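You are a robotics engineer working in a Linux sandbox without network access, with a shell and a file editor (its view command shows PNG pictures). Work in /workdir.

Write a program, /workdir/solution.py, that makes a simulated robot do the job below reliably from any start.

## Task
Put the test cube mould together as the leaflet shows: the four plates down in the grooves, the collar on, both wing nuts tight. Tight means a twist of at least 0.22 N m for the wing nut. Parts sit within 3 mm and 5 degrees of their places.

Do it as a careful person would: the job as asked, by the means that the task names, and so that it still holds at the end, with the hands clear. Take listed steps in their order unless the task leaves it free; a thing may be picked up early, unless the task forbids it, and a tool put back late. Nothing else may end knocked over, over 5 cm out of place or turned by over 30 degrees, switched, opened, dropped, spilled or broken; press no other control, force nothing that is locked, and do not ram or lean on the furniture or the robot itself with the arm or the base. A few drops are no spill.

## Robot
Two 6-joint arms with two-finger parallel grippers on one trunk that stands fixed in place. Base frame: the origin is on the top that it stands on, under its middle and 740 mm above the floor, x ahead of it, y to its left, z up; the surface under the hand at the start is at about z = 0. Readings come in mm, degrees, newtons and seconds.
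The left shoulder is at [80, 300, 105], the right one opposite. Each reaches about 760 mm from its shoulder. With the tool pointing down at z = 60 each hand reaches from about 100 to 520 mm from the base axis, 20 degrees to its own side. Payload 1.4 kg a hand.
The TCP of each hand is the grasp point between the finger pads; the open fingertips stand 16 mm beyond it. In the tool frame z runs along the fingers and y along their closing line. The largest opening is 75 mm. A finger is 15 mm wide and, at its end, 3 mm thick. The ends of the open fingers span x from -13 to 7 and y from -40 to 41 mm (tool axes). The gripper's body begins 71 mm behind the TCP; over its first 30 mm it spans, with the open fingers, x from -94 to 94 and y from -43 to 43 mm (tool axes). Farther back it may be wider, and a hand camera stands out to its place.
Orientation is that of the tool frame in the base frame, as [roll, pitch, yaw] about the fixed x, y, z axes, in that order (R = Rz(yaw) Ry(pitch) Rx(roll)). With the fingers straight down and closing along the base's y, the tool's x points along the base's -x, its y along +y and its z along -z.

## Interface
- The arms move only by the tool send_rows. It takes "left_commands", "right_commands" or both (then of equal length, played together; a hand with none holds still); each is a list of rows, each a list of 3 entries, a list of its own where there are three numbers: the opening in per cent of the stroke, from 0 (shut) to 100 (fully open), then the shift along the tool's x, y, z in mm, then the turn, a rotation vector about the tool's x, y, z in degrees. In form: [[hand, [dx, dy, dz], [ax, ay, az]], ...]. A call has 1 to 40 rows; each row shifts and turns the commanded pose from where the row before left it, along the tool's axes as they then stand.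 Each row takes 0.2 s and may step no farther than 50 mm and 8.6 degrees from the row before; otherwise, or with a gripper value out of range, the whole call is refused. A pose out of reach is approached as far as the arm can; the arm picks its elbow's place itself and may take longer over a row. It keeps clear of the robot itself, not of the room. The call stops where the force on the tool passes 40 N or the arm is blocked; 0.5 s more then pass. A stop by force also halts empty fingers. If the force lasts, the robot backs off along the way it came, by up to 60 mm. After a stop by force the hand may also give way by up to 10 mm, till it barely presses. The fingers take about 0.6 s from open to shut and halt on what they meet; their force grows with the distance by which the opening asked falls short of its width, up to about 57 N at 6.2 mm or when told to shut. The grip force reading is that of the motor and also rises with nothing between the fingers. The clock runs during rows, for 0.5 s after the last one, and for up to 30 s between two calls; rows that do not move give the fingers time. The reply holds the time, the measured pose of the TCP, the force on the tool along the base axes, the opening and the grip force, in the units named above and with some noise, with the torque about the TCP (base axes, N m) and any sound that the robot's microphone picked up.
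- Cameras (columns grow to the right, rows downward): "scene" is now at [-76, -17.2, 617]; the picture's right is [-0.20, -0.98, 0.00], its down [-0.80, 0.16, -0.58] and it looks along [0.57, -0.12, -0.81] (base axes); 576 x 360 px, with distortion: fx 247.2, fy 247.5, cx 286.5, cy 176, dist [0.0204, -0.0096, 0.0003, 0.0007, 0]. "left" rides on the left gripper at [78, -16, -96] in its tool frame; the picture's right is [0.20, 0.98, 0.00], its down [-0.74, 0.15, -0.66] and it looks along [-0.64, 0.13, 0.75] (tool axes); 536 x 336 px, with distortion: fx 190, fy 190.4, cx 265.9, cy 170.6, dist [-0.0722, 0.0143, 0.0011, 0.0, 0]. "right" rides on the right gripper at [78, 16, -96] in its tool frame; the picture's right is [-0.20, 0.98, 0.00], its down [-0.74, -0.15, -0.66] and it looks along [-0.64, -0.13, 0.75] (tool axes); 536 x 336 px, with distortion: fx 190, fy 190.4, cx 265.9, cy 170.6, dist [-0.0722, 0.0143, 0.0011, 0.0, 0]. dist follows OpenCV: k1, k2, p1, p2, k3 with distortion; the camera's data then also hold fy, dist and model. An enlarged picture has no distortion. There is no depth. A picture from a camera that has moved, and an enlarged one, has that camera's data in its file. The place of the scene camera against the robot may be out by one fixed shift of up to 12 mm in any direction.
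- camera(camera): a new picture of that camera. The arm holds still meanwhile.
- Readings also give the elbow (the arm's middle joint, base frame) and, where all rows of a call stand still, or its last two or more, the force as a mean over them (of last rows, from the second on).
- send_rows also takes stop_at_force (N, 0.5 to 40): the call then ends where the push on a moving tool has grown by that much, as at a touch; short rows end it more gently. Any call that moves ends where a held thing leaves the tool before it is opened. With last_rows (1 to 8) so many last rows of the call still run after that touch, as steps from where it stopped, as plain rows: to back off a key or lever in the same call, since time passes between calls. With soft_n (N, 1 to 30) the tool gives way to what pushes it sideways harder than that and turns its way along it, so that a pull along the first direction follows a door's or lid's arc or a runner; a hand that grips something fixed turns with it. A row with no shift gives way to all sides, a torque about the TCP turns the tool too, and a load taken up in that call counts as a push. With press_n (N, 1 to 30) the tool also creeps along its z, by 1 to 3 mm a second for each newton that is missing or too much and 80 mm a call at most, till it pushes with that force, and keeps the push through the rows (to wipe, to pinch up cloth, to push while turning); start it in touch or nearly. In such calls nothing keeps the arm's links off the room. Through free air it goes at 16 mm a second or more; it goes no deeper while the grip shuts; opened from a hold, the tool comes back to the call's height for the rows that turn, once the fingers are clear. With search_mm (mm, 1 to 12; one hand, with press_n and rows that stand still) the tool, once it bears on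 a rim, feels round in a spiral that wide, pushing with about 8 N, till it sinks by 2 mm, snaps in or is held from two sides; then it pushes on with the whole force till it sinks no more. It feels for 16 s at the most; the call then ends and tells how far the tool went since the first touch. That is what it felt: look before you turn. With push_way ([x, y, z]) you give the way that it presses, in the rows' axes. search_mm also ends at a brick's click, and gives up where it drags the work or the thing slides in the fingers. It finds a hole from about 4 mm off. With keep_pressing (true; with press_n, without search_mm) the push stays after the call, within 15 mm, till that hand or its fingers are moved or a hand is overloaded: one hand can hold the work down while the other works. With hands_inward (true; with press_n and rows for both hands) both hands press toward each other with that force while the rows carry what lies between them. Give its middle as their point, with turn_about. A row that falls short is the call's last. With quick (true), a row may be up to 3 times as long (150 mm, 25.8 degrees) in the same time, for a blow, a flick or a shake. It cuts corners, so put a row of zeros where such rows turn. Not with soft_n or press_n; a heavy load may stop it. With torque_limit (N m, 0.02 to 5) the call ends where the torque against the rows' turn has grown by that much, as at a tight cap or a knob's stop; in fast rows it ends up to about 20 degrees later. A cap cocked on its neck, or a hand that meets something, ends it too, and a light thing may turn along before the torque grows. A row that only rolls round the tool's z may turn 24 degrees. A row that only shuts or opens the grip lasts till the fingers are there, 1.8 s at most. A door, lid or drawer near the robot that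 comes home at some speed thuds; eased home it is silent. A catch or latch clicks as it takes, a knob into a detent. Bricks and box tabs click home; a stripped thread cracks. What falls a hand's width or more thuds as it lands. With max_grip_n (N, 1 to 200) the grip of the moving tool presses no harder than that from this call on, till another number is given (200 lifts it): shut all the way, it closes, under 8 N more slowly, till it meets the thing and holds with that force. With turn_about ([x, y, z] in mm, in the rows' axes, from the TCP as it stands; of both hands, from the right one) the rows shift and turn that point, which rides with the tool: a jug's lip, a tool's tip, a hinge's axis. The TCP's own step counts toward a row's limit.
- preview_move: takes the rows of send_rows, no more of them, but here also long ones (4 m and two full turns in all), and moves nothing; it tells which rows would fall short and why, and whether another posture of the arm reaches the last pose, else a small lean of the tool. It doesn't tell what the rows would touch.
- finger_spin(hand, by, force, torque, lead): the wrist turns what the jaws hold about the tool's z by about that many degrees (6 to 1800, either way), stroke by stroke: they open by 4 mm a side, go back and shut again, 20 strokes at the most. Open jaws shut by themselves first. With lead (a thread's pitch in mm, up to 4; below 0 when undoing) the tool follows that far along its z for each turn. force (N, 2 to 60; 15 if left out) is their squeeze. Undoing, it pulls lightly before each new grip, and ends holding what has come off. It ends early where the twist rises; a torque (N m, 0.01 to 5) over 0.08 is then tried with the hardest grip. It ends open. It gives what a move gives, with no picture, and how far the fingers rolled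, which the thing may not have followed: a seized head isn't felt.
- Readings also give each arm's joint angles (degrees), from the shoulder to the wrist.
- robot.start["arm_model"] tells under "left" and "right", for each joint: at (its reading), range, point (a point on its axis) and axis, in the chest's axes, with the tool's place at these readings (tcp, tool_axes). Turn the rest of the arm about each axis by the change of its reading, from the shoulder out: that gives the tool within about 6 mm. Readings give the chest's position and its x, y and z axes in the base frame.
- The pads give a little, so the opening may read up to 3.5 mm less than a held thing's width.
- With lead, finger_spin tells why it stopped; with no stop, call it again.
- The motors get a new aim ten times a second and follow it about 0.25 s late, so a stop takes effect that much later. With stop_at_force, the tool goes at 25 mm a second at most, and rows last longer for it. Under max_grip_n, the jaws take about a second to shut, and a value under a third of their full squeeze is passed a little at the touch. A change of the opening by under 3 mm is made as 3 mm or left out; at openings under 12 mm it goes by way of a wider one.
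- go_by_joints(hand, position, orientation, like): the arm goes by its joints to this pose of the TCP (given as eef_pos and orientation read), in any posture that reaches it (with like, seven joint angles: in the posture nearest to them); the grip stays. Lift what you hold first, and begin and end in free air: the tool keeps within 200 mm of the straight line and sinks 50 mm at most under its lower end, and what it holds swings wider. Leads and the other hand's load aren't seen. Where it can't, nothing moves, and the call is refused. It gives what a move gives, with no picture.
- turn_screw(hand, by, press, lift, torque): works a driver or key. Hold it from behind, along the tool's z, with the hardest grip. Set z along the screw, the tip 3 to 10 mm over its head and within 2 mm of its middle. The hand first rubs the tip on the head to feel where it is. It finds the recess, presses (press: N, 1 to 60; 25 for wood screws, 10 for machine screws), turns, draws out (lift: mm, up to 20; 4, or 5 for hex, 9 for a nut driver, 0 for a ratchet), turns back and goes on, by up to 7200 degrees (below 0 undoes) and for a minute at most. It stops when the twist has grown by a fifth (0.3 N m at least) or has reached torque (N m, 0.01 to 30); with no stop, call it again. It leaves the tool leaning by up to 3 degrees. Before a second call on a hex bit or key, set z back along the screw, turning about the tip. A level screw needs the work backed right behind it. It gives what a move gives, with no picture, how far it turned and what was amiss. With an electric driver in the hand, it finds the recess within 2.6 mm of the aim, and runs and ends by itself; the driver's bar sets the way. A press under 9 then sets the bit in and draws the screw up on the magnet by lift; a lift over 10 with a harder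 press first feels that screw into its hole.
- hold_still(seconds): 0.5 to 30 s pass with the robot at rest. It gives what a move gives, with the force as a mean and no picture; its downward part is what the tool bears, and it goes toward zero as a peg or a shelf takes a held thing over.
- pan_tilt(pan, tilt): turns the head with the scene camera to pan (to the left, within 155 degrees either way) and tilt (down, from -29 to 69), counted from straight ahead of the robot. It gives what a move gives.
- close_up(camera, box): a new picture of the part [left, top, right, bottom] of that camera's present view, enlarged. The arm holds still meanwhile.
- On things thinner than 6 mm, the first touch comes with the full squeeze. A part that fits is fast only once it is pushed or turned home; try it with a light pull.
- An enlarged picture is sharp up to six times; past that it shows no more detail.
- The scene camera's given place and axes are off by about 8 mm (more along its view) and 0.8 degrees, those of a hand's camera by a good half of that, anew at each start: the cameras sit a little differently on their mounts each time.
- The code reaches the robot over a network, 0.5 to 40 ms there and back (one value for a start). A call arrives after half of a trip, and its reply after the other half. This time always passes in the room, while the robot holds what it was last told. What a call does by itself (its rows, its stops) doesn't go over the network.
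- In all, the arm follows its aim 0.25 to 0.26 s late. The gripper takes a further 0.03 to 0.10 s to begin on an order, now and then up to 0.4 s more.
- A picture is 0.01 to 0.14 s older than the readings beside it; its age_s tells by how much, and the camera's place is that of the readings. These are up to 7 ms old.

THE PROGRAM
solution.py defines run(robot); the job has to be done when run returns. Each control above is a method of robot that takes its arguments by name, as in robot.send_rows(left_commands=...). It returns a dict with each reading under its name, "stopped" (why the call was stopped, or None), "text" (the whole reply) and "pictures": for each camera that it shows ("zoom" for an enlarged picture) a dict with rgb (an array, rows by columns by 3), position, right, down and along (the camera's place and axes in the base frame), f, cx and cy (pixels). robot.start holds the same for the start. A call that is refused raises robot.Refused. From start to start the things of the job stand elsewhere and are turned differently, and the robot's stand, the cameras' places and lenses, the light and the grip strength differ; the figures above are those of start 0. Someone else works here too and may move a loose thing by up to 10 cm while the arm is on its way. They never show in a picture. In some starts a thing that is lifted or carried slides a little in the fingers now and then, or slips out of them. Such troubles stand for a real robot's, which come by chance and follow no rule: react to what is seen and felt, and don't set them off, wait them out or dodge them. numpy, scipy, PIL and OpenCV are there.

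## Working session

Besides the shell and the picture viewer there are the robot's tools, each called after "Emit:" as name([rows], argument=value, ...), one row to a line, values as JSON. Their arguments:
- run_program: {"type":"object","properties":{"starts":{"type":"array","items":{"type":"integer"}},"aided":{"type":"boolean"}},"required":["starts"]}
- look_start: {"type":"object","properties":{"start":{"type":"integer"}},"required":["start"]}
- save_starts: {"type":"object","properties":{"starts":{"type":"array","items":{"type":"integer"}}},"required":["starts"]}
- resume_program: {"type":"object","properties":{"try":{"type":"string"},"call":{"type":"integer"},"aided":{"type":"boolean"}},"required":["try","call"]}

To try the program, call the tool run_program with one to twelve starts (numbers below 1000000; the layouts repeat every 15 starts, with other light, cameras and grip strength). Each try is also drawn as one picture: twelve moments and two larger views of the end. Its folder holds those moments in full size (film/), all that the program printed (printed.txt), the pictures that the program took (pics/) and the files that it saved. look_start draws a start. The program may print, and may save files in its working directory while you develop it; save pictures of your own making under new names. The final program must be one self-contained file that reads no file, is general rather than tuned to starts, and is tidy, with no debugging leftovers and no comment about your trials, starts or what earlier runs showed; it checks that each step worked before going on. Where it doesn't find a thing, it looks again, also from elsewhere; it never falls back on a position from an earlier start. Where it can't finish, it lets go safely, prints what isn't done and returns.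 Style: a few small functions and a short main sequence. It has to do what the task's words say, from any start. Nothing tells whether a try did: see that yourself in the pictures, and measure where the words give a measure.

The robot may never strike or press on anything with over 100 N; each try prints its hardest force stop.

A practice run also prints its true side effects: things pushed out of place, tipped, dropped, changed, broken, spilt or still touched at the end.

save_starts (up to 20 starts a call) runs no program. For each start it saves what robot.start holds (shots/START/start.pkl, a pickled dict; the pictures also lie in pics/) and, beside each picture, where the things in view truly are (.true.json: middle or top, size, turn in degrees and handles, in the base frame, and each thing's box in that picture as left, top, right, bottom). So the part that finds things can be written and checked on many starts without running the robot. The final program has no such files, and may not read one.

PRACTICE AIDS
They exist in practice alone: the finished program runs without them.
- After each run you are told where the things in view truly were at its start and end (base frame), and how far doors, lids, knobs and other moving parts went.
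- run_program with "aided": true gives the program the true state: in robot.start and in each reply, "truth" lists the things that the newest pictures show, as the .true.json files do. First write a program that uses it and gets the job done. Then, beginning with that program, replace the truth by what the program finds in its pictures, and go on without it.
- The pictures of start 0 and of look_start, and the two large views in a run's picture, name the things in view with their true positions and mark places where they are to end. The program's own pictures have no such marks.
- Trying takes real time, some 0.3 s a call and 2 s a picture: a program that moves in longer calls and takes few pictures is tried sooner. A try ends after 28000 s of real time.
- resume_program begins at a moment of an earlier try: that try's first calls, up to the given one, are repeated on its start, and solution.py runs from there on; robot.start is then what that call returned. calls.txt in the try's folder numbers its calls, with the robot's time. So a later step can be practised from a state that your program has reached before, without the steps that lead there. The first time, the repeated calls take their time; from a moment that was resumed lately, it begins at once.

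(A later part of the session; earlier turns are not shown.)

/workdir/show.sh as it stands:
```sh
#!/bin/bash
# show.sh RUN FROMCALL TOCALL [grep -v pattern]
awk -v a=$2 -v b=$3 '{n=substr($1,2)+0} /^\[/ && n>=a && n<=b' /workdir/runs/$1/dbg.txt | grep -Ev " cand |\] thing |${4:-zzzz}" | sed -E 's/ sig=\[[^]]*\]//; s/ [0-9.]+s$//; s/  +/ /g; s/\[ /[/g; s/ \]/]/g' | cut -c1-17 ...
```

View /workdir/tmp/a.png

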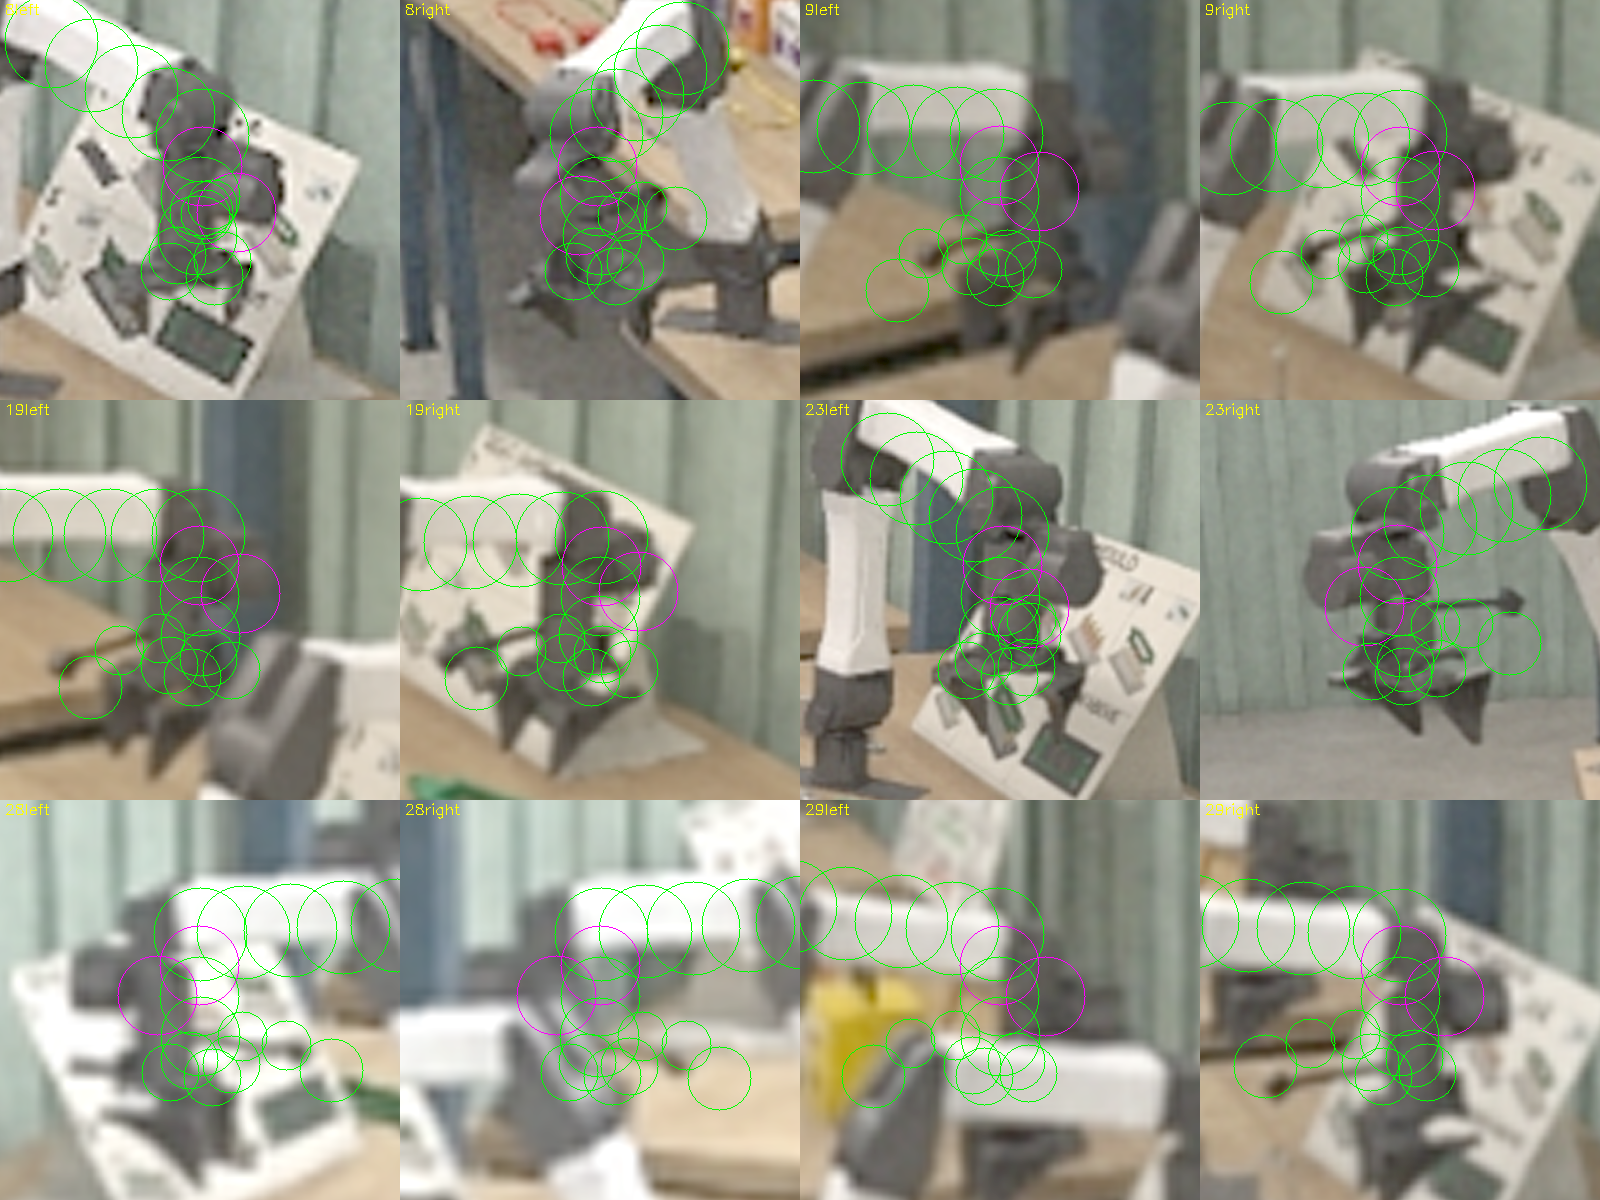

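```bash
cd /workdir && for r in 41 46 48 50 52 59; do echo "== $r"; awk '/HOME collar/{f=1} f' runs/031_start$r/dbg.txt | grep -E "PLAN|VERDICT|TROUBLE|HOME|TOUCH aim|held moved.*w 3" | grep -vE "no way found|PLAN drag" | sed -E 's/ t[0-9]+\]/]/; s/ [0-9.]+s$//; s/VERDICT#[0-9]+ at \[[^]]*\]/V/; s/ mid .*//; s/  +/ /g' | awk '/held moved/{h++; if(h>1) next} !/held moved/{h=0} / V /{v++; if(v>2) next} /PLAN/{v=0} {print}' | cut -c1-100 | head -44; done
```

```text
== 41
[366] HOME collar
[366] PLAN 1.7 pick left nut(196.4,361.7,7.8|89.8,0.2,107.8) g27
[376] TOUCH aim 1.0 at 5.1
[379] held moved [ 2.1 0.4 1.7 0.1 5.4 -0.7] w 37.8
[379] PLAN 1.3 insert left (-120.0,0.0,85.5|0.0,0.0,0.0)
[385] held moved [ 0.3 0.1 -0.4 0. -2.7 -0.6] w 37.8
[560] HOME nut
[560] PLAN 1.7 pick left nut(400.7,360.6,7.7|89.6,0.0,-83.4) g14
[571] TOUCH aim -0.5 at 0.8
[574] held moved [-1.6 -0.4 -0.9 -0.3 -0.4 0.6] w 37.8
[574] PLAN 1.3 insert left (120.0,0.0,85.5|0.0,0.0,0.0)
[580] held moved [-0.7 0. 0.6 0.6 -1.2 0.9] w 37.8
[941] HOME nut
== 46
[305] HOME collar
[305] PLAN 21.2 pick left nut(474.7,402.1,7.9|90.6,0.6,51.0) g23
[321] TOUCH aim -5.0 at 0.2
[324] held moved [ 0.5 -0. 0.1 0.6 -0.2 1.4] w 37.8
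[324] PLAN 17.7 set_down left (174.2,112.6,8.0|90.0,0.0,67.2)
[327] held moved [ 0.2 -0. -0. 0.2 0.5 -0. ] w 37.8
[333] TOUCH aim -0.5 at 1.3
[353] V merit 1.11 score 0.69 (176.1,116.1,7.8|-89.7,-6.8,-113.4)
[353] PLAN 1.7 pick right nut(176.1,116.1,7.8|-89.7,-6.8,-113.4) g6
[366] TROUBLE the nut was not caught
[383] V merit 0.83 score 0.62 (161.0,144.2,11.3|-112.8,-0.7,83.2)
[383] PLAN drag nut(161.0,144.2,11.3|-112.8,-0.7,83.2) 
[401] V merit 0.84 score 0.59 (158.8,144.0,10.8|-112.3,0.3,83.0)
[401] PLAN drag nut(158.8,144.0,10.8|-112.3,0.3,83.0) 
[418] V merit 0.83 score 0.60 (159.8,145.2,10.8|-112.4,-0.6,82.8)
[418] PLAN drag nut(159.8,145.2,10.8|-112.4,-0.6,82.8) 
[431] TROUBLE the right arm fell short of its aim
[448] V merit 0.86 score 0.62 (161.7,142.9,10.6|-112.8,0.4,82.5)
[448] PLAN drag nut(161.7,142.9,10.6|-112.8,0.4,82.5) 
[466] V merit 0.72 score 0.62 (158.7,145.3,11.0|-112.4,-0.6,83.2)
[466] PLAN drag nut(158.7,145.3,11.0|-112.4,-0.6,83.2) 
[482] V merit 0.93 score 0.62 (159.8,144.4,11.1|-112.2,-1.7,83.2)
[482] PLAN drag nut(159.8,144.4,11.1|-112.2,-1.7,83.2) 
[498] V merit 1.04 score 0.62 (160.9,139.5,10.6|-113.9,1.5,82.6)
[498] PLAN drag nut(160.9,139.5,10.6|-113.9,1.5,82.6) 
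[511] V merit 0.97 score 0.63 (161.0,140.1,11.0|-112.4,0.3,82.6)
[511] PLAN drag nut(161.0,140.1,11.0|-112.4,0.3,82.6) 
[532] V merit 0.93 score 0.64 (161.9,144.4,10.9|-112.6,-1.2,83.5)
[532] PLAN drag nut(161.9,144.4,10.9|-112.6,-1.2,83.5) 
[548] V merit 0.76 score 0.66 (160.1,143.8,12.5|-112.0,-0.4,83.5)
[548] PLAN 3.5 pick left nut(160.1,143.8,12.5|-112.0,-0.4,83.5) g37
[564] TOUCH aim -0.5 at 0.8
[567] held moved [-1.5 -0.2 -0.1 0.8 1.8 -0. ] w 37.8
[567] PLAN 2.4 insert left (-120.0,0.0,85.5|0.0,0.0,-150.0)
[573] held moved [-0.3 0. 0.4 0.3 0.5 0.1] w 37.8
[734] HOME nut
[734] PLAN 20.8 pick left nut(416.6,445.0,7.7|89.6,-0.3,87.3) g24
[750] TOUCH aim -5.0 at -0.4
[753] held moved [ 1.3 -0.1 1.3 0.3 0.9 0.3] w 37.8
[753] PLAN 18.1 set_down left (399.2,96.9,8.0|90.0,0.0,-28.6)
[756] held moved [ 0.1 -0.1 0. 0.8 -0.3 1.2] w 37.8
[763] TOUCH aim -2.0 at 0.5
[783] V merit 0.86 score 0.65 (397.7,92.3,11.6|-114.0,0.3,152.4)
[783] PLAN drag nut(397.7,92.3,11.6|-114.0,0.3,152.4) 
== 48
[482] HOME collar
[482] PLAN 2.4 pick left nut(200.0,327.1,7.0|88.8,4.3,90.0) g27
[489] TOUCH aim 2.4999999999999982 at 6.0
[492] held moved [ 1.9 0.9 1.6 1. -0.8 1.1] w 38.0
[492] PLAN 1.3 insert left (120.0,0.0,85.5|0.0,0.0,15.0)
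[498] held moved [-0.3 0.2 -0.3 -0.3 4.5 0.1] w 38.0
[655] HOME nut
[655] PLAN 2.6 pick left nut(356.9,247.5,7.5|89.7,-6.4,130.0) g25
[667] TOUCH aim -0.5 at 2.5
[670] held moved [ 1.6 0.3 0.9 -1.6 -0.6 -1.3] w 37.7
[670] PLAN 1.3 insert left (-120.0,0.0,85.5|0.0,0.0,-60.0)
[676] held moved [ 0.1 -0.1 0.5 -0.1 2.6 0. ] w 37.7
[701] TROUBLE the nut slipped out of the fingers
[721] V merit 0.09 score 0.18 (101.7,-19.9,14.1|-90.0,0.0,-96.9)
[737] V merit 0.41 score 0.56 (157.0,-29.1,86.8|0.1,-0.0,107.9)
[882] HOME nut
== 50
[269] HOME collar
[269] PLAN 2.2 pick left nut(410.8,371.9,7.7|89.0,-0.9,175.3) g26
[280] TOUCH aim -2.0 at 2.1
[283] held moved [ 0.1 -0.1 0.6 -0.7 -1.9 0.8] w 37.7
[283] PLAN 1.3 insert left (-120.0,0.0,85.5|0.0,0.0,0.0)
[289] held moved [ 0.2 0.1 0.5 0.6 5.4 -2.4] w 37.7
[465] HOME nut
[465] PLAN drag nut(145.9,389.9,8.1|90.9,0.3,115.2) 
[479] TOUCH aim -8.0 at -7.5
[498] V merit 0.65 score 0.65 (153.8,394.6,16.3|-113.6,1.0,-67.7)
[498] PLAN drag nut(153.8,394.6,16.3|-113.6,1.0,-67.7) 
[515] TOUCH aim -8.0 at -4.9
[529] V merit 0.97 score 0.67 (135.8,441.2,7.9|-90.1,-17.3,-70.9)
[529] PLAN 3.3 pick left nut(135.8,441.2,7.9|-90.1,-17.3,-70.9) g4
[538] TOUCH aim 2.5 at 5.2
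[541] held moved [-0. 0.2 -0.2 16.3 2.2 2.8] w 36.1
[541] PLAN 1.3 insert left (120.0,0.0,85.5|0.0,0.0,150.0)
[547] held moved [ 0.8 -0. 0.8 0.6 7.1 -0.8] w 36.1
[548] TROUBLE the nut slipped out of the fingers
[565] V merit 0.63 score 0.70 (260.1,409.3,87.8|-90.6,18.3,-128.7)
[565] PLAN 10.9 pick left nut(260.1,409.3,87.8|-90.6,18.3,-128.7) g37
[579] TOUCH aim -0.5 at 0.8
[582] held moved [-0.7 -0.7 -0. 18.9 -0.3 -1.8] w 36.1
[582] PLAN 5.3 insert left (120.0,0.0,85.5|0.0,0.0,165.0)
[584] TROUBLE the nut slipped out of the fingers
[600] V merit 0.11 score 0.31 (245.2,414.1,25.5|12.1,90.0,171.5)
[610] V merit 0.01 score 0.27 (296.4,399.9,45.0|-180.0,0.0,-56.2)
[627] PLAN drag nut(423.1,466.4,11.1|-114.9,-0.3,-22.3) 
[640] V merit 1.00 score 0.69 (424.4,467.4,11.2|-113.9,0.1,-22.2)
[640] PLAN drag nut(424.4,467.4,11.2|-113.9,0.1,-22.2) 
[652] V merit 1.02 score 0.71 (423.3,468.9,10.9|-113.6,0.5,-22.2)
[652] PLAN drag nut(423.3,468.9,10.9|-113.6,0.5,-22.2) 
[667] V merit 0.89 score 0.67 (424.2,467.9,11.1|-112.9,0.5,-22.4)
[667] PLAN drag nut(424.2,467.9,11.1|-112.9,0.5,-22.4) 
[682] V merit 0.91 score 0.68 (423.0,468.0,11.2|-112.8,0.7,-22.3)
[682] PLAN drag nut(423.0,468.0,11.2|-112.8,0.7,-22.3) 
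[696] V merit 0.91 score 0.67 (424.3,468.7,11.1|-113.1,0.8,-21.9)
[696] PLAN drag nut(424.3,468.7,11.1|-113.1,0.8,-21.9) 
[709] V merit 0.92 score 0.70 (423.8,469.3,11.1|-113.1,0.8,-22.1)
[709] PLAN drag nut(423.8,469.3,11.1|-113.1,0.8,-22.1) 
[722] V merit 0.92 score 0.68 (424.4,468.5,11.2|-113.6,0.2,-21.9)
[722] PLAN drag nut(424.4,468.5,11.2|-113.6,0.2,-21.9) 
[736] V merit 0.98 score 0.68 (424.8,468.6,11.1|-113.1,0.5,-22.0)
[736] PLAN drag nut(424.8,468.6,11.1|-113.1,0.5,-22.0) 
== 52
[359] HOME collar
[359] PLAN 1.7 pick left nut(391.1,99.4,7.3|89.5,0.9,-147.7) g14
[373] TOUCH aim -0.5 at 1.4
[376] held moved [-1.1 0.1 -0.2 -0.2 -0.7 0.2] w 37.7
[376] PLAN 1.3 insert left (-120.0,0.0,85.5|0.0,0.0,0.0)
[382] held moved [-0.1 0. 0.3 0.1 0.1 0.4] w 37.7
[529] HOME nut
[529] PLAN 1.7 pick left nut(423.6,279.4,7.9|90.4,1.3,-9.8) g27
[542] TOUCH aim -2.0 at 2.9
[545] held moved [ 0.8 0.6 1. 0.4 -1.8 -1.4] w 37.8
[545] PLAN 1.3 insert left (120.0,0.0,85.5|0.0,0.0,45.0)
[550] held moved [-0. -0.3 0.1 -0.4 -0.3 1.6] w 37.8
[894] HOME nut
== 59
[286] HOME collar
[286] PLAN 1.7 pick left nut(419.5,195.3,6.9|86.2,-1.0,-33.4) g14
[298] TOUCH aim -2.0 at 0.7
[301] held moved [-0.2 -0.2 0.4 -0. -0.9 -0.2] w 37.7
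[301] PLAN 1.3 insert left (120.0,0.0,85.5|0.0,0.0,-30.0)
[307] held moved [-0.3 0.1 0.5 -0.6 -0.1 -0.3] w 37.7
[556] HOME nut
[556] PLAN 21.7 pick right nut(176.3,190.3,7.9|90.0,3.5,-154.3) g22
[571] TOUCH aim -3.5 at -0.9
[574] held moved [ 1.9 0.1 1.1 -0.3 -0. 2. ] w 37.7
[574] PLAN 17.7 set_down right (294.6,100.2,8.0|90.0,0.0,153.4)
[576] held moved [ 0.2 0. 0. -0. 0.9 0.1] w 37.7
[583] TOUCH aim -2.0 at -0.1
[599] V merit 1.04 score 0.68 (297.1,104.7,11.0|-113.9,0.7,-27.6)
[599] PLAN drag nut(297.1,104.7,11.0|-113.9,0.7,-27.6) 
[613] V merit 0.93 score 0.70 (295.4,105.3,11.0|-113.4,1.1,-27.6)
[613] PLAN drag nut(295.4,105.3,11.0|-113.4,1.1,-27.6) 
[626] V merit 1.11 score 0.72 (297.0,104.8,11.1|-114.0,1.1,-27.4)
[626] PLAN drag nut(297.0,104.8,11.1|-114.0,1.1,-27.4) 
[642] V merit 0.85 score 0.64 (295.7,105.0,11.1|-114.3,0.8,-28.0)
[642] PLAN drag nut(295.7,105.0,11.1|-114.3,0.8,-28.0) 
[659] V merit 0.80 score 0.64 (298.4,106.4,11.3|-114.2,0.6,-27.4)
[659] PLAN drag nut(298.4,106.4,11.3|-114.2,0.6,-27.4) 
[673] V merit 0.91 score 0.65 (297.6,105.9,11.2|-112.7,0.9,-27.4)
[673] PLAN drag nut(297.6,105.9,11.2|-112.7,0.9,-27.4) 
[688] V merit 0.90 score 0.66 (297.8,106.4,11.0|-113.2,0.7,-27.4)
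[688] PLAN drag nut(297.8,106.4,11.0|-113.2,0.7,-27.4) 
[703] V merit 0.82 score 0.66 (297.2,106.9,11.3|-113.5,0.8,-27.3)
[703] PLAN drag nut(297.2,106.9,11.3|-113.5,0.8,-27.3) 
[715] V merit 0.94 score 0.70 (297.6,104.4,11.3|-113.9,0.5,-27.2)
[715] PLAN drag nut(297.6,104.4,11.3|-113.9,0.5,-27.2) 
[730] V merit 0.75 score 0.65 (298.2,107.1,11.0|-112.9,0.3,-27.5)
[730] PLAN drag nut(298.2,107.1,11.0|-112.9,0.3,-27.5) 
[745] V merit 0.97 score 0.68 (297.1,105.6,11.2|-114.0,0.9,-27.4)
[745] PLAN drag nut(297.1,105.6,11.2|-114.0,0.9,-27.4) 
[757] V merit 1.02 score 0.67 (298.3,104.1,10.9|-113.8,0.1,-27.4)
[757] PLAN drag nut(298.3,104.1,10.9|-113.8,0.1,-27.4) 
[770] V merit 0.95 score 0.71 (297.4,104.4,11.2|-113.4,0.7,-27.2)
[770] PLAN drag nut(297.4,104.4,11.2|-113.4,0.7,-27.2) 
[784] V merit 0.89 score 0.66 (297.1,106.9,11.1|-113.4,0.5,-27.4)
[784] PLAN drag nut(297.1,106.9,11.1|-113.4,0.5,-27.4) 
[798] V merit 0.92 score 0.70 (296.2,104.7,11.0|-113.5,1.0,-27.6)
[798] PLAN drag nut(296.2,104.7,11.0|-113.5,1.0,-27.6) 
[814] V merit 0.83 score 0.65 (297.3,105.5,15.0|-115.2,0.4,-27.3)
```

```bash
cd /workdir && for d in runs/031_start*; do echo -n "$(basename $d): "; grep -E "WORK (nut|plate|side|collar) to (-6|44|11|10) |HOME|SCREW|slipped" $d/dbg.txt | grep -v PRINT | awk '/WORK/{printf "%s%s", substr($4,1,1), ($7=="True"?"+":"")} /SCREW/{s++} /HOME/{if(s) printf "(%d)", s; s=0; printf " "} /slipped/{printf "!"} END{if(s) printf "(%d)", s; print ""}'; done; ./show.sh 031_start48 676 702 'fit#|swing| line |settle'
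```

```text
031_start41: s+ s+ p+ !pp+ p+ p+ !c+ nn(12) n(23) (7)
031_start43: s+ s+ p+ p+ p+ p+ c+ n(12) nnnn!n(12) (7)
031_start45: s+ s+ pp+ p+ pp+ p+ c+ n(12) 
031_start46: s+ s+ p+ p+ p+ p+ c+ n(12) 
031_start48: s+ s+ p+ pppppp+ p+ !!pppppppp+ c+ n(12) nn!(12) (6)
031_start49: s+ s+ p+ p+ p+ p+ c+ n(12) n+nn(12) (6)
031_start50: s+ s+ p+ p+ p+ p+ c+ nn(12) !!
031_start51: s+ ss+ p+ p+ ppppp+ pp+ c+ n(12) n(12) (6)
031_start52: sss+ s+ pp+ pp+ p+ ppppp+ c+ n(12) nnnn(24) (7)
031_start59: s+ s+ p+ p+ ppp+ p+ c+ n(18) !
031_start68: s+ s+ p+ppp+ p+ pp+ ppp+ c+ n(12) 
031_start69: s+ s+ p+ p+ p+ p+ c+ n(12) 
[676 t1772] held moved [0.1 -0.1 0.5 -0.1 2.6 0.] w 37.7
[680 t1777] held moved [0.2 -0.1 0.2 0.1 -0.2 -0.5] w 37.7
[680 t1777] SIGHT [1. 0.4 5.6 -0.1 0.3 0.6] ekf [0.4 -1.1 5.2 -0.1 0.5 0.3]
[683 t1789] WORK nut to -6 False z=[4.8 4.1] first=[0.4 -1. 4.8 -0.3 -0.2 0.1] last=[-2.5 -0.7 4.1 -0.6 0.1 -0.7]
[684 t1789] held moved [0. -0. 0. -0.1 0.1 0.1] w 37.7
[684 t1789] SIGHT [-1.4 -0.8 3.4 -0.4 0.1 -0.6] ekf [-3.1 -2.6 3.3 -0.5 0.2 -0.9]
[684 t1789] DEPTH [-1.9 5.7 1.2 -0.4 0.1 -0.6]
[689 t1796] held moved [0.1 0.1 0.1 -0. 0.2 -0.1] w 37.7
[689 t1796] SIGHT [-0.2 1.8 4.9 0.4 -0.4 -0.4] ekf [0.8 0.1 4.8 0.3 -0.3 -0.1]
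[693 t1816] WORK nut to -6 False z=[2.4 0.6 0.6] first=[0.1 0.7 2.4 0.3 0.3 0.3] last=[-3. -0.9 0.6 -0.7 0.3 -0.8]
[694 t1816] held moved [-0.5 0.4 -0.5 0.3 -0.5 -1.1] w 37.4
[694 t1816] SIGHT [-1.2 -1. 1.1 -1.2 1.4 -0.9] ekf [-1.5 -2.8 0.6 -1.2 1.5 -1.]
[694 t1816] DEPTH [-1.4 1.1 0.4 -1.2 1.4 -0.9]
[698 t1822] held moved [0.4 0.5 0.2 0.1 -0.5 -0.3] w 37.4
[698 t1822] SIGHT [2.3 1.6 5.5 -0.3 -0.1 0.2] ekf [0.3 -0.5 5.7 -0.6 -0. -0.2]
[701 t1835] STOPPED send_rows stopped in row 11 (left hand): the held thing left the tool; the commanded pose is now the measured one
[701 t1835] TROUBLE the nut slipped out of the fingers
[701 t1835] PRINT Once more: the nut slipped out of the fingers
[702 t1837] grip left 52 -> 52.2 force 0.0
```

```bash
cd /workdir; wc -l src/*; cat src/p1_geometry.py src/p2_shapes.py
```

```text
    45 src/kin0.py
   159 src/p1_geometry.py
   160 src/p2_shapes.py
   381 src/p3_vision.py
   173 src/p4_things.py
   203 src/p5_arm.py
   142 src/p6_space.py
   319 src/p7_bench.py
   507 src/p8_handling.py
   108 src/p9_task.py
   155 src/shape0.py
  2352 total
"""Puts the test cube mould together: sides, cross plates, collar, wing nuts.

The hand cameras find every part by fitting its known shape to the edges in close-ups. Each
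sighting also refines the arms' calibration. Lengths are in mm, angles in degrees, and poses
are 4 x 4 matrices in the base frame unless their name says otherwise.
"""
from collections import Counter
from contextlib import suppress
from copy import copy
from functools import cached_property, lru_cache
from itertools import product

import cv2
import numpy as np
from scipy.optimize import linear_sum_assignment
from scipy.sparse.csgraph import dijkstra
from scipy.spatial import Delaunay
from scipy.spatial.distance import cdist
from scipy.spatial.transform import Rotation


class Trouble(Exception):
    """A step did not work out."""


# ---------------------------------------------------------------- geometry

def pose(position=(0, 0, 0), rotation=np.eye(3)):
    T = np.eye(4)
    T[:3, :3], T[:3, 3] = rotation, position
    return T


def shift(x=0, y=0, z=0):
    return pose((x, y, z))


def turn(x=0, y=0, z=0):
    """The pose turned by a rotation vector."""
    return pose(rotation=cv2.Rodrigues(np.radians([x, y, z], dtype=float))[0])


def rotvec(T):
    return np.degrees(Rotation.from_matrix(T[:3, :3]).as_rotvec())


def apply(T, points):
    return np.asarray(points, float) @ np.swapaxes(T[..., :3, :3], -1, -2) + (T[..., None, :3, 3] if T.ndim > 2 else T[:3, 3])


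def nudge(T, step, about):
    """T shifted by step[:3] and turned by step[3:] about a point."""
    return pose(about + step[:3]) @ turn(*step[3:]) @ pose(-about) @ T


def difference(A, B, about):
    """The step with which nudge takes B to A."""
    D = A @ inv(B)
    return np.r_[apply(D, about) - about, rotvec(D)]


def aligned(T, way, goal, about):
    """T turned about a point by the least turn that takes one direction to another."""
    across = np.cross(way, goal)
    return nudge(T, np.r_[0, 0, 0, unit(across) * np.degrees(np.arctan2(norm(across), np.dot(way, goal)))], about)


def levelled(T, about):
    """T turned about a point so that its steepest axis stands exactly upright."""
    axis = T[:3, np.abs(T[2, :3]).argmax()]
    return aligned(T, axis, (0, 0, np.sign(axis[2])), about)


def drawn_back(T, by):
    """One tool pose or many, moved upward by so much, but not along the line on which the fingers close."""
    closing, T = T[..., :3, 1], T.copy()
    T[..., :3, 3] += np.asarray(by)[..., None] * unit((0, 0, 1) - closing * closing[..., 2:])
    return T


def poses(positions, rotations):
    T = np.tile(np.eye(4), (len(rotations), 1, 1))
    T[:, :3, :3], T[:, :3, 3] = rotations.as_matrix(), positions
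    return T


def facing_anywhere(chance, count):
    return Rotation.from_euler('z', chance.uniform(0, 2 * np.pi, (count, 1)))


def spread_of(sigmas, T=np.eye(4)):
    """The covariance of a step whose six parts have these uncertainties along the axes of T."""
    axes = np.kron(np.eye(2), T[:3, :3])
    return axes @ np.diag(np.square(sigmas)) @ axes.T


def spread_along(way):
    """The covariance of a shift that is uncertain by this vector alone."""
    return np.pad(np.outer(way, way), (0, 3))


def unit(v):
    return v / (norm(v, axis=-1, keepdims=True) + 1e-12)


inv, norm = np.linalg.inv, np.linalg.norm


# ---------------------------------------------------------------- kinematics

MIRROR = {'left': 1, 'right': -1}
LOW = np.array([-148., -88, 2, -88, 2, -118])
HIGH = np.array([173., 118, 175, 88, 178, 118])
JOINT_AXIS = (2, 1, 1, 1, 0, 2)
JOINT_ZERO = np.array([0, 0, 90, 90, 90, 0])
JOINT_PLACE = ((0, 0, 0), (20, 0, 0), (0, 0, 264), (245, 0, 60), (0, 0, -73.9), (0, 0, 0))
TOOL = shift(-44, 0, -166.35) @ turn(y=180)


def joint_signs(hand):
    s = MIRROR[hand]
    return np.array([-s, 1, 1, 1, s, s])


def links(hand, q, height=0):
    """The frames of the six links and of the tool, for one posture or many."""
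    angles = np.radians((q - JOINT_ZERO) * joint_signs(hand))
    frames = [shift(60, 300 * MIRROR[hand], 105 + height)]
    for j, axis in enumerate(JOINT_AXIS):
        T = np.tile(pose(JOINT_PLACE[j]), q.shape[:-1] + (1, 1))
        a, b = (axis + 1) % 3, (axis + 2) % 3
        T[..., a, a] = T[..., b, b] = np.cos(angles[..., j])
        T[..., b, a], T[..., a, b] = np.sin(angles[..., j]), -np.sin(angles[..., j])
        frames.append(frames[-1] @ T)
    return frames[1:] + [frames[-1] @ TOOL]


def forward(hand, q):
    return links(hand, q)[-1]


def inverse(hand, T):
    """The posture for one tool pose or many; NaN where it is too far off."""
    W = shift(-60, -300 * MIRROR[hand], -105) @ T @ inv(TOOL)
    swing = np.arctan2(W[..., 1, 3], W[..., 0, 3])
    c, s = np.cos(swing)[..., None], np.sin(swing)[..., None]
    ahead, across = c * W[..., 0, :] + s * W[..., 1, :], c * W[..., 1, :] - s * W[..., 0, :]
    pitch = np.arctan2(ahead[..., 2], W[..., 2, 2])
    r, z = ahead[..., 3] - 20 + 73.9 * np.sin(pitch), W[..., 2, 3] + 73.9 * np.cos(pitch)
    upper, fore = 264, np.hypot(245, 60)
    with np.errstate(invalid='ignore'):
        bend = np.arccos((r**2 + z**2 - upper**2 - fore**2) / (2 * upper * fore))
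    shoulder = np.arctan2(r, z) - np.arctan2(fore * np.sin(bend), upper + fore * np.cos(bend))
    elbow = bend - np.arctan2(245, 60)
    roll, spin = -np.arcsin(np.clip(across[..., 2], -1, 1)), np.arctan2(across[..., 0], across[..., 1])
    angles = np.stack([swing, shoulder, elbow, pitch - shoulder - elbow, roll, spin], -1)
    return np.degrees(angles) * joint_signs(hand) + JOINT_ZERO


# ---------------------------------------------------------------- shapes

def arc(x, y, r, start=0, end=345, count=24):
    a = np.radians(np.linspace(start, end, count))
    return np.c_[x + r * np.cos(a), y + r * np.sin(a)]


def level(outline, z):
    return np.c_[outline, np.full(len(outline), float(z))]


def prism(outline, bottom, top, top_outline=None):
    return np.array([level(outline, bottom), level(outline if top_outline is None else top_outline, top)])


def rectangle(x0, x1, y0, y1):
    return np.array([(x0, y0), (x1, y0), (x1, y1), (x0, y1)], float)


def block(x0, x1, y0, y1, z0, z1):
    return prism(rectangle(x0, x1, y0, y1), z0, z1)


def both(solids, axis=0):
    """The solids and their mirror images."""
    return solids + [s * np.where(np.arange(3) == axis, -1, 1) for s in solids]


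class Shape:
    """A union of convex prisms, with points spread along its edges and along the rims of its holes."""

    def __init__(self, solids, rims=(), spacing=2.):
        self.solids, self.rims = list(solids), list(rims)
        planes, edges = [], []
        for lo, hi in solids:
            lo2, hi2, middle = np.roll(lo, -1, 0), np.roll(hi, -1, 0), (lo + hi).mean(0) / 2
            at = np.r_[(lo + lo2 + hi + hi2) / 4, [lo.mean(0), hi.mean(0)]]
            n = unit(np.r_[np.cross(hi2 - lo, hi - lo2), [np.cross(lo, lo2).sum(0), np.cross(hi, hi2).sum(0)]])
            n *= np.sign(((at - middle) * n).sum(1))[:, None]
            planes.append(np.c_[n, -(n * at).sum(1)])
            walls = n[:-2]
            edges += [(lo, lo2, walls, n[-2]), (hi, hi2, walls, n[-1]), (lo, hi, walls, np.roll(walls, 1, 0))]
        for rim in rims:
            up = unit(np.cross(rim, np.roll(rim, -1, 0)).sum(0))
            edges.append((rim, np.roll(rim, -1, 0), up, up))
        self.first = np.cumsum([0] + [len(p) for p in planes[:-1]])
        self.planes = np.concatenate(planes).astype(np.float32)
        a, b, n1, n2 = np.concatenate([np.broadcast_arrays(*e) for e in edges], 1)
        counts = np.ceil(norm(b - a, axis=1) / spacing).astype(int)
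        a, b, n1, n2 = (np.repeat(v, counts, 0) for v in (a, b, n1, n2))
        P = a + (b - a) * np.concatenate([(np.arange(c) + .5) / c for c in counts])[:, None]
        sharp = ((n1 * n2).sum(1) < .75) | (n1 == n2).all(1)
        flush = self.contains(P + .2 * (n1 - n2)) != self.contains(P + .2 * (n2 - n1))
        real = ~(sharp & flush) & ~self.contains(P + .2 * (n1 + n2))
        self.points, self.tangents = P[real], ((b - a) / np.repeat(counts, counts)[:, None])[real]
        self.normals, self.sharp = np.array([n1[real], n2[real]]), sharp[real]
        self.edge = np.repeat(np.arange(len(counts)), counts)[real]
        self.corners = np.concatenate([s.reshape(-1, 3) for s in solids])
        self.middle = (self.corners.min(0) + self.corners.max(0)) / 2

    def sample(self, count):
        return self.points[::len(self.points) // count + 1]

    @cached_property
    def skin(self):
        """Points spread over its faces, and the faces' normals."""
        points = np.random.default_rng(0).uniform(self.corners.min(0) - 1, self.corners.max(0) + 1, (5000, 3))
        heights = self.heights(points)
        off = np.maximum.reduceat(heights, self.first, 1).min(1)
        k = np.flatnonzero((off > 0) & (off < 1))[:150]
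        normals = self.planes[np.argmax(heights[k] == off[k, None], 1), :3]
        return points[k] - normals * off[k, None], normals

    def lowest(self, T):
        return apply(T, self.corners)[..., 2].min(-1)

    def heights(self, points):
        return np.float32(points) @ self.planes[:, :3].T + self.planes[:, 3]

    def contains(self, points):
        return (np.maximum.reduceat(self.heights(points), self.first, 1) < 0).any(1)

    def hides(self, points, eye, margin=-.05):
        """Which of the points the shape, grown by margin, hides from the eye (all in its own frame)."""
        near, far = self.heights(points) - margin, self.heights(eye) - margin
        cross = near / (near - far + 1e-9)
        enter, leave = np.where(near > 0, np.where(far > 0, 2, cross), 0), np.where(far > 0, cross, 1)
        return (np.maximum.reduceat(enter, self.first, 1) < np.minimum.reduceat(leave, self.first, 1)).any(1)

    def visible(self, eye):
        """The indices of the edge points that show from the eye."""
        a, b = ((eye - self.points) * self.normals).sum(2) > 0
        k = np.flatnonzero((self.sharp & (a | b)) | (a != b))
        return k[~self.hides(self.points[k], eye)]


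def joined(placed):
    """One shape out of (shape, pose) pairs."""
    return Shape([apply(T, s) for shape, T in placed for s in shape.solids],
                 [apply(T, r) for shape, T in placed for r in shape.rims])


FLOOR, WALL_TOP, COLLAR_TOP, STUD_TOP, PIN_TOP = 8, 58, 78, 87, 25
STUD_X, PIN_X, PIN_Y, GROOVES = 120, 103, 29.5, (-84, -28, 28, 84)


def base_shape():
    corners = ((1, 1), (-1, 1), (-1, -1), (1, -1))
    outline = np.concatenate([arc(129 * a, 47.2 * b, 8.6, 90 * k, 90 * k + 90, 5) for k, (a, b) in enumerate(corners)])
    pins = both([prism(arc(PIN_X, PIN_Y, 2.9), FLOOR, PIN_TOP - .4, arc(PIN_X, PIN_Y, 1.8))], 1)
    return Shape([prism(outline, 1.8, FLOOR)] + both(pins + [prism(arc(STUD_X, 0, 3.8), FLOOR, STUD_TOP)]))


def side_shape():
    """Stands along x with its grooves toward +y."""
    ends = [-94] + [x + d for x in GROOVES for d in (-3.3, 3.3)] + [94]
    lands = [block(a, b, 1.5, 4.5, .4, 49.8) for a, b in zip(ends[::2], ends[1::2])]
    eye = prism(np.r_[[(93.7, -9.5)], arc(PIN_X, 0, 9.5, -90, 90, 9), [(93.7, 9.5)]], .4, 8)
    return Shape([block(-94, 94, -4.5, 1.5, .4, 49.8)] + lands + both([eye]),
                 [level(arc(x, 0, 3.55), 8) for x in (-PIN_X, PIN_X)], 1.5)


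def collar_shape():
    ear = prism(np.r_[[(94, -20.3)], arc(STUD_X, 0, 12.9, -68, 68, 9), [(94, 20.3)]], 12.8, 19.7)
    return Shape(both([block(-94, 94, 25, 33.8, .8, 19.7)], 1) + both([block(81.3, 94, -25, 25, .8, 19.7), ear]),
                 [level(arc(x, 0, 4.35), 19.7) for x in (-STUD_X, STUD_X)])


def nut_shape():
    """Stands on its hub with the wings along x."""
    wing = [(6.7, 1.7), (14.1, 4.7), (19.5, 13.5), (19.5, 20.6), (16, 23.7), (10.9, 22.6), (6.7, 11.5)]
    return Shape([prism(arc(0, 0, 8), 0, 10.7, arc(0, 0, 7.5))] + both([prism(wing, -1.3, 1.3)[..., [0, 2, 1]]]),
                 [level(arc(0, 0, 5.2), 10.7), level(arc(0, 0, 5.2), 0)[::-1]], .8)


def finger_solids(opening):
    """Both fingers in the tool frame, in three sections from the tips back."""
    cuts = [level(rectangle(back, 7.1, opening / 2 + gap, opening / 2 + gap + thick), z) for z, back, gap, thick in
            ((16, -4.5, -.1, 3), (-10.9, -28.8, .75, 6.9), (-35, -50, 2.3, 15.2), (-66, -94, 3, 33))]
    return both([np.array(pair) for pair in zip(cuts, cuts[1:])], 1)


@lru_cache(None)
def hand_shape(opening):
    return Shape(finger_solids(opening) + [block(-94, 6, -50, 50, -100, -62)], spacing=99)


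PLATE_SHAPE = Shape([block(-27.4, 27.4, -2.9, 2.9, 5, 49.9),
                     prism(rectangle(-26.8, 26.8, -2.3, 2.3), .1, 5, rectangle(-27.4, 27.4, -2.9, 2.9))], spacing=1)
POSTS = Shape(base_shape().solids[1:], spacing=99)
RACK_SLOTS = [shift(x, 0, 4) @ turn(z=90) for x in (-66, -22, 22, 66)]
RACK_BODY = Shape([block(-85, 85, -22, 22, 0, 3.8)] + both([block(85, 106.5, -11.5, 11.5, 0, 1)] + [
    block(x, x + 7, -22, 22, 3.8, 17.6) for x in (10.4, 26.6, 54.4, 70.6)]))
LEAFLET_SHAPE = Shape([prism([(-96, 0), (-95, 0), (55, 264), (54, 265)], -210, 210)[..., [2, 0, 1]]], spacing=8)
UPPER_ARM = Shape([block(-40, 40, -45, 45, -60, 290)], spacing=99)
FOREARM = Shape([block(-30, 290, -45, 45, -30, 100)], spacing=99)
TRUNK = Shape([prism(arc(0, 0, 55), 0, 70), prism(arc(0, 0, 28), 60, 640, arc(-130, 0, 28))]
              + both([block(20, 100, 195, 405, 0, 5), prism(arc(60, 300, 48), 0, 140)], 1), spacing=99)
```

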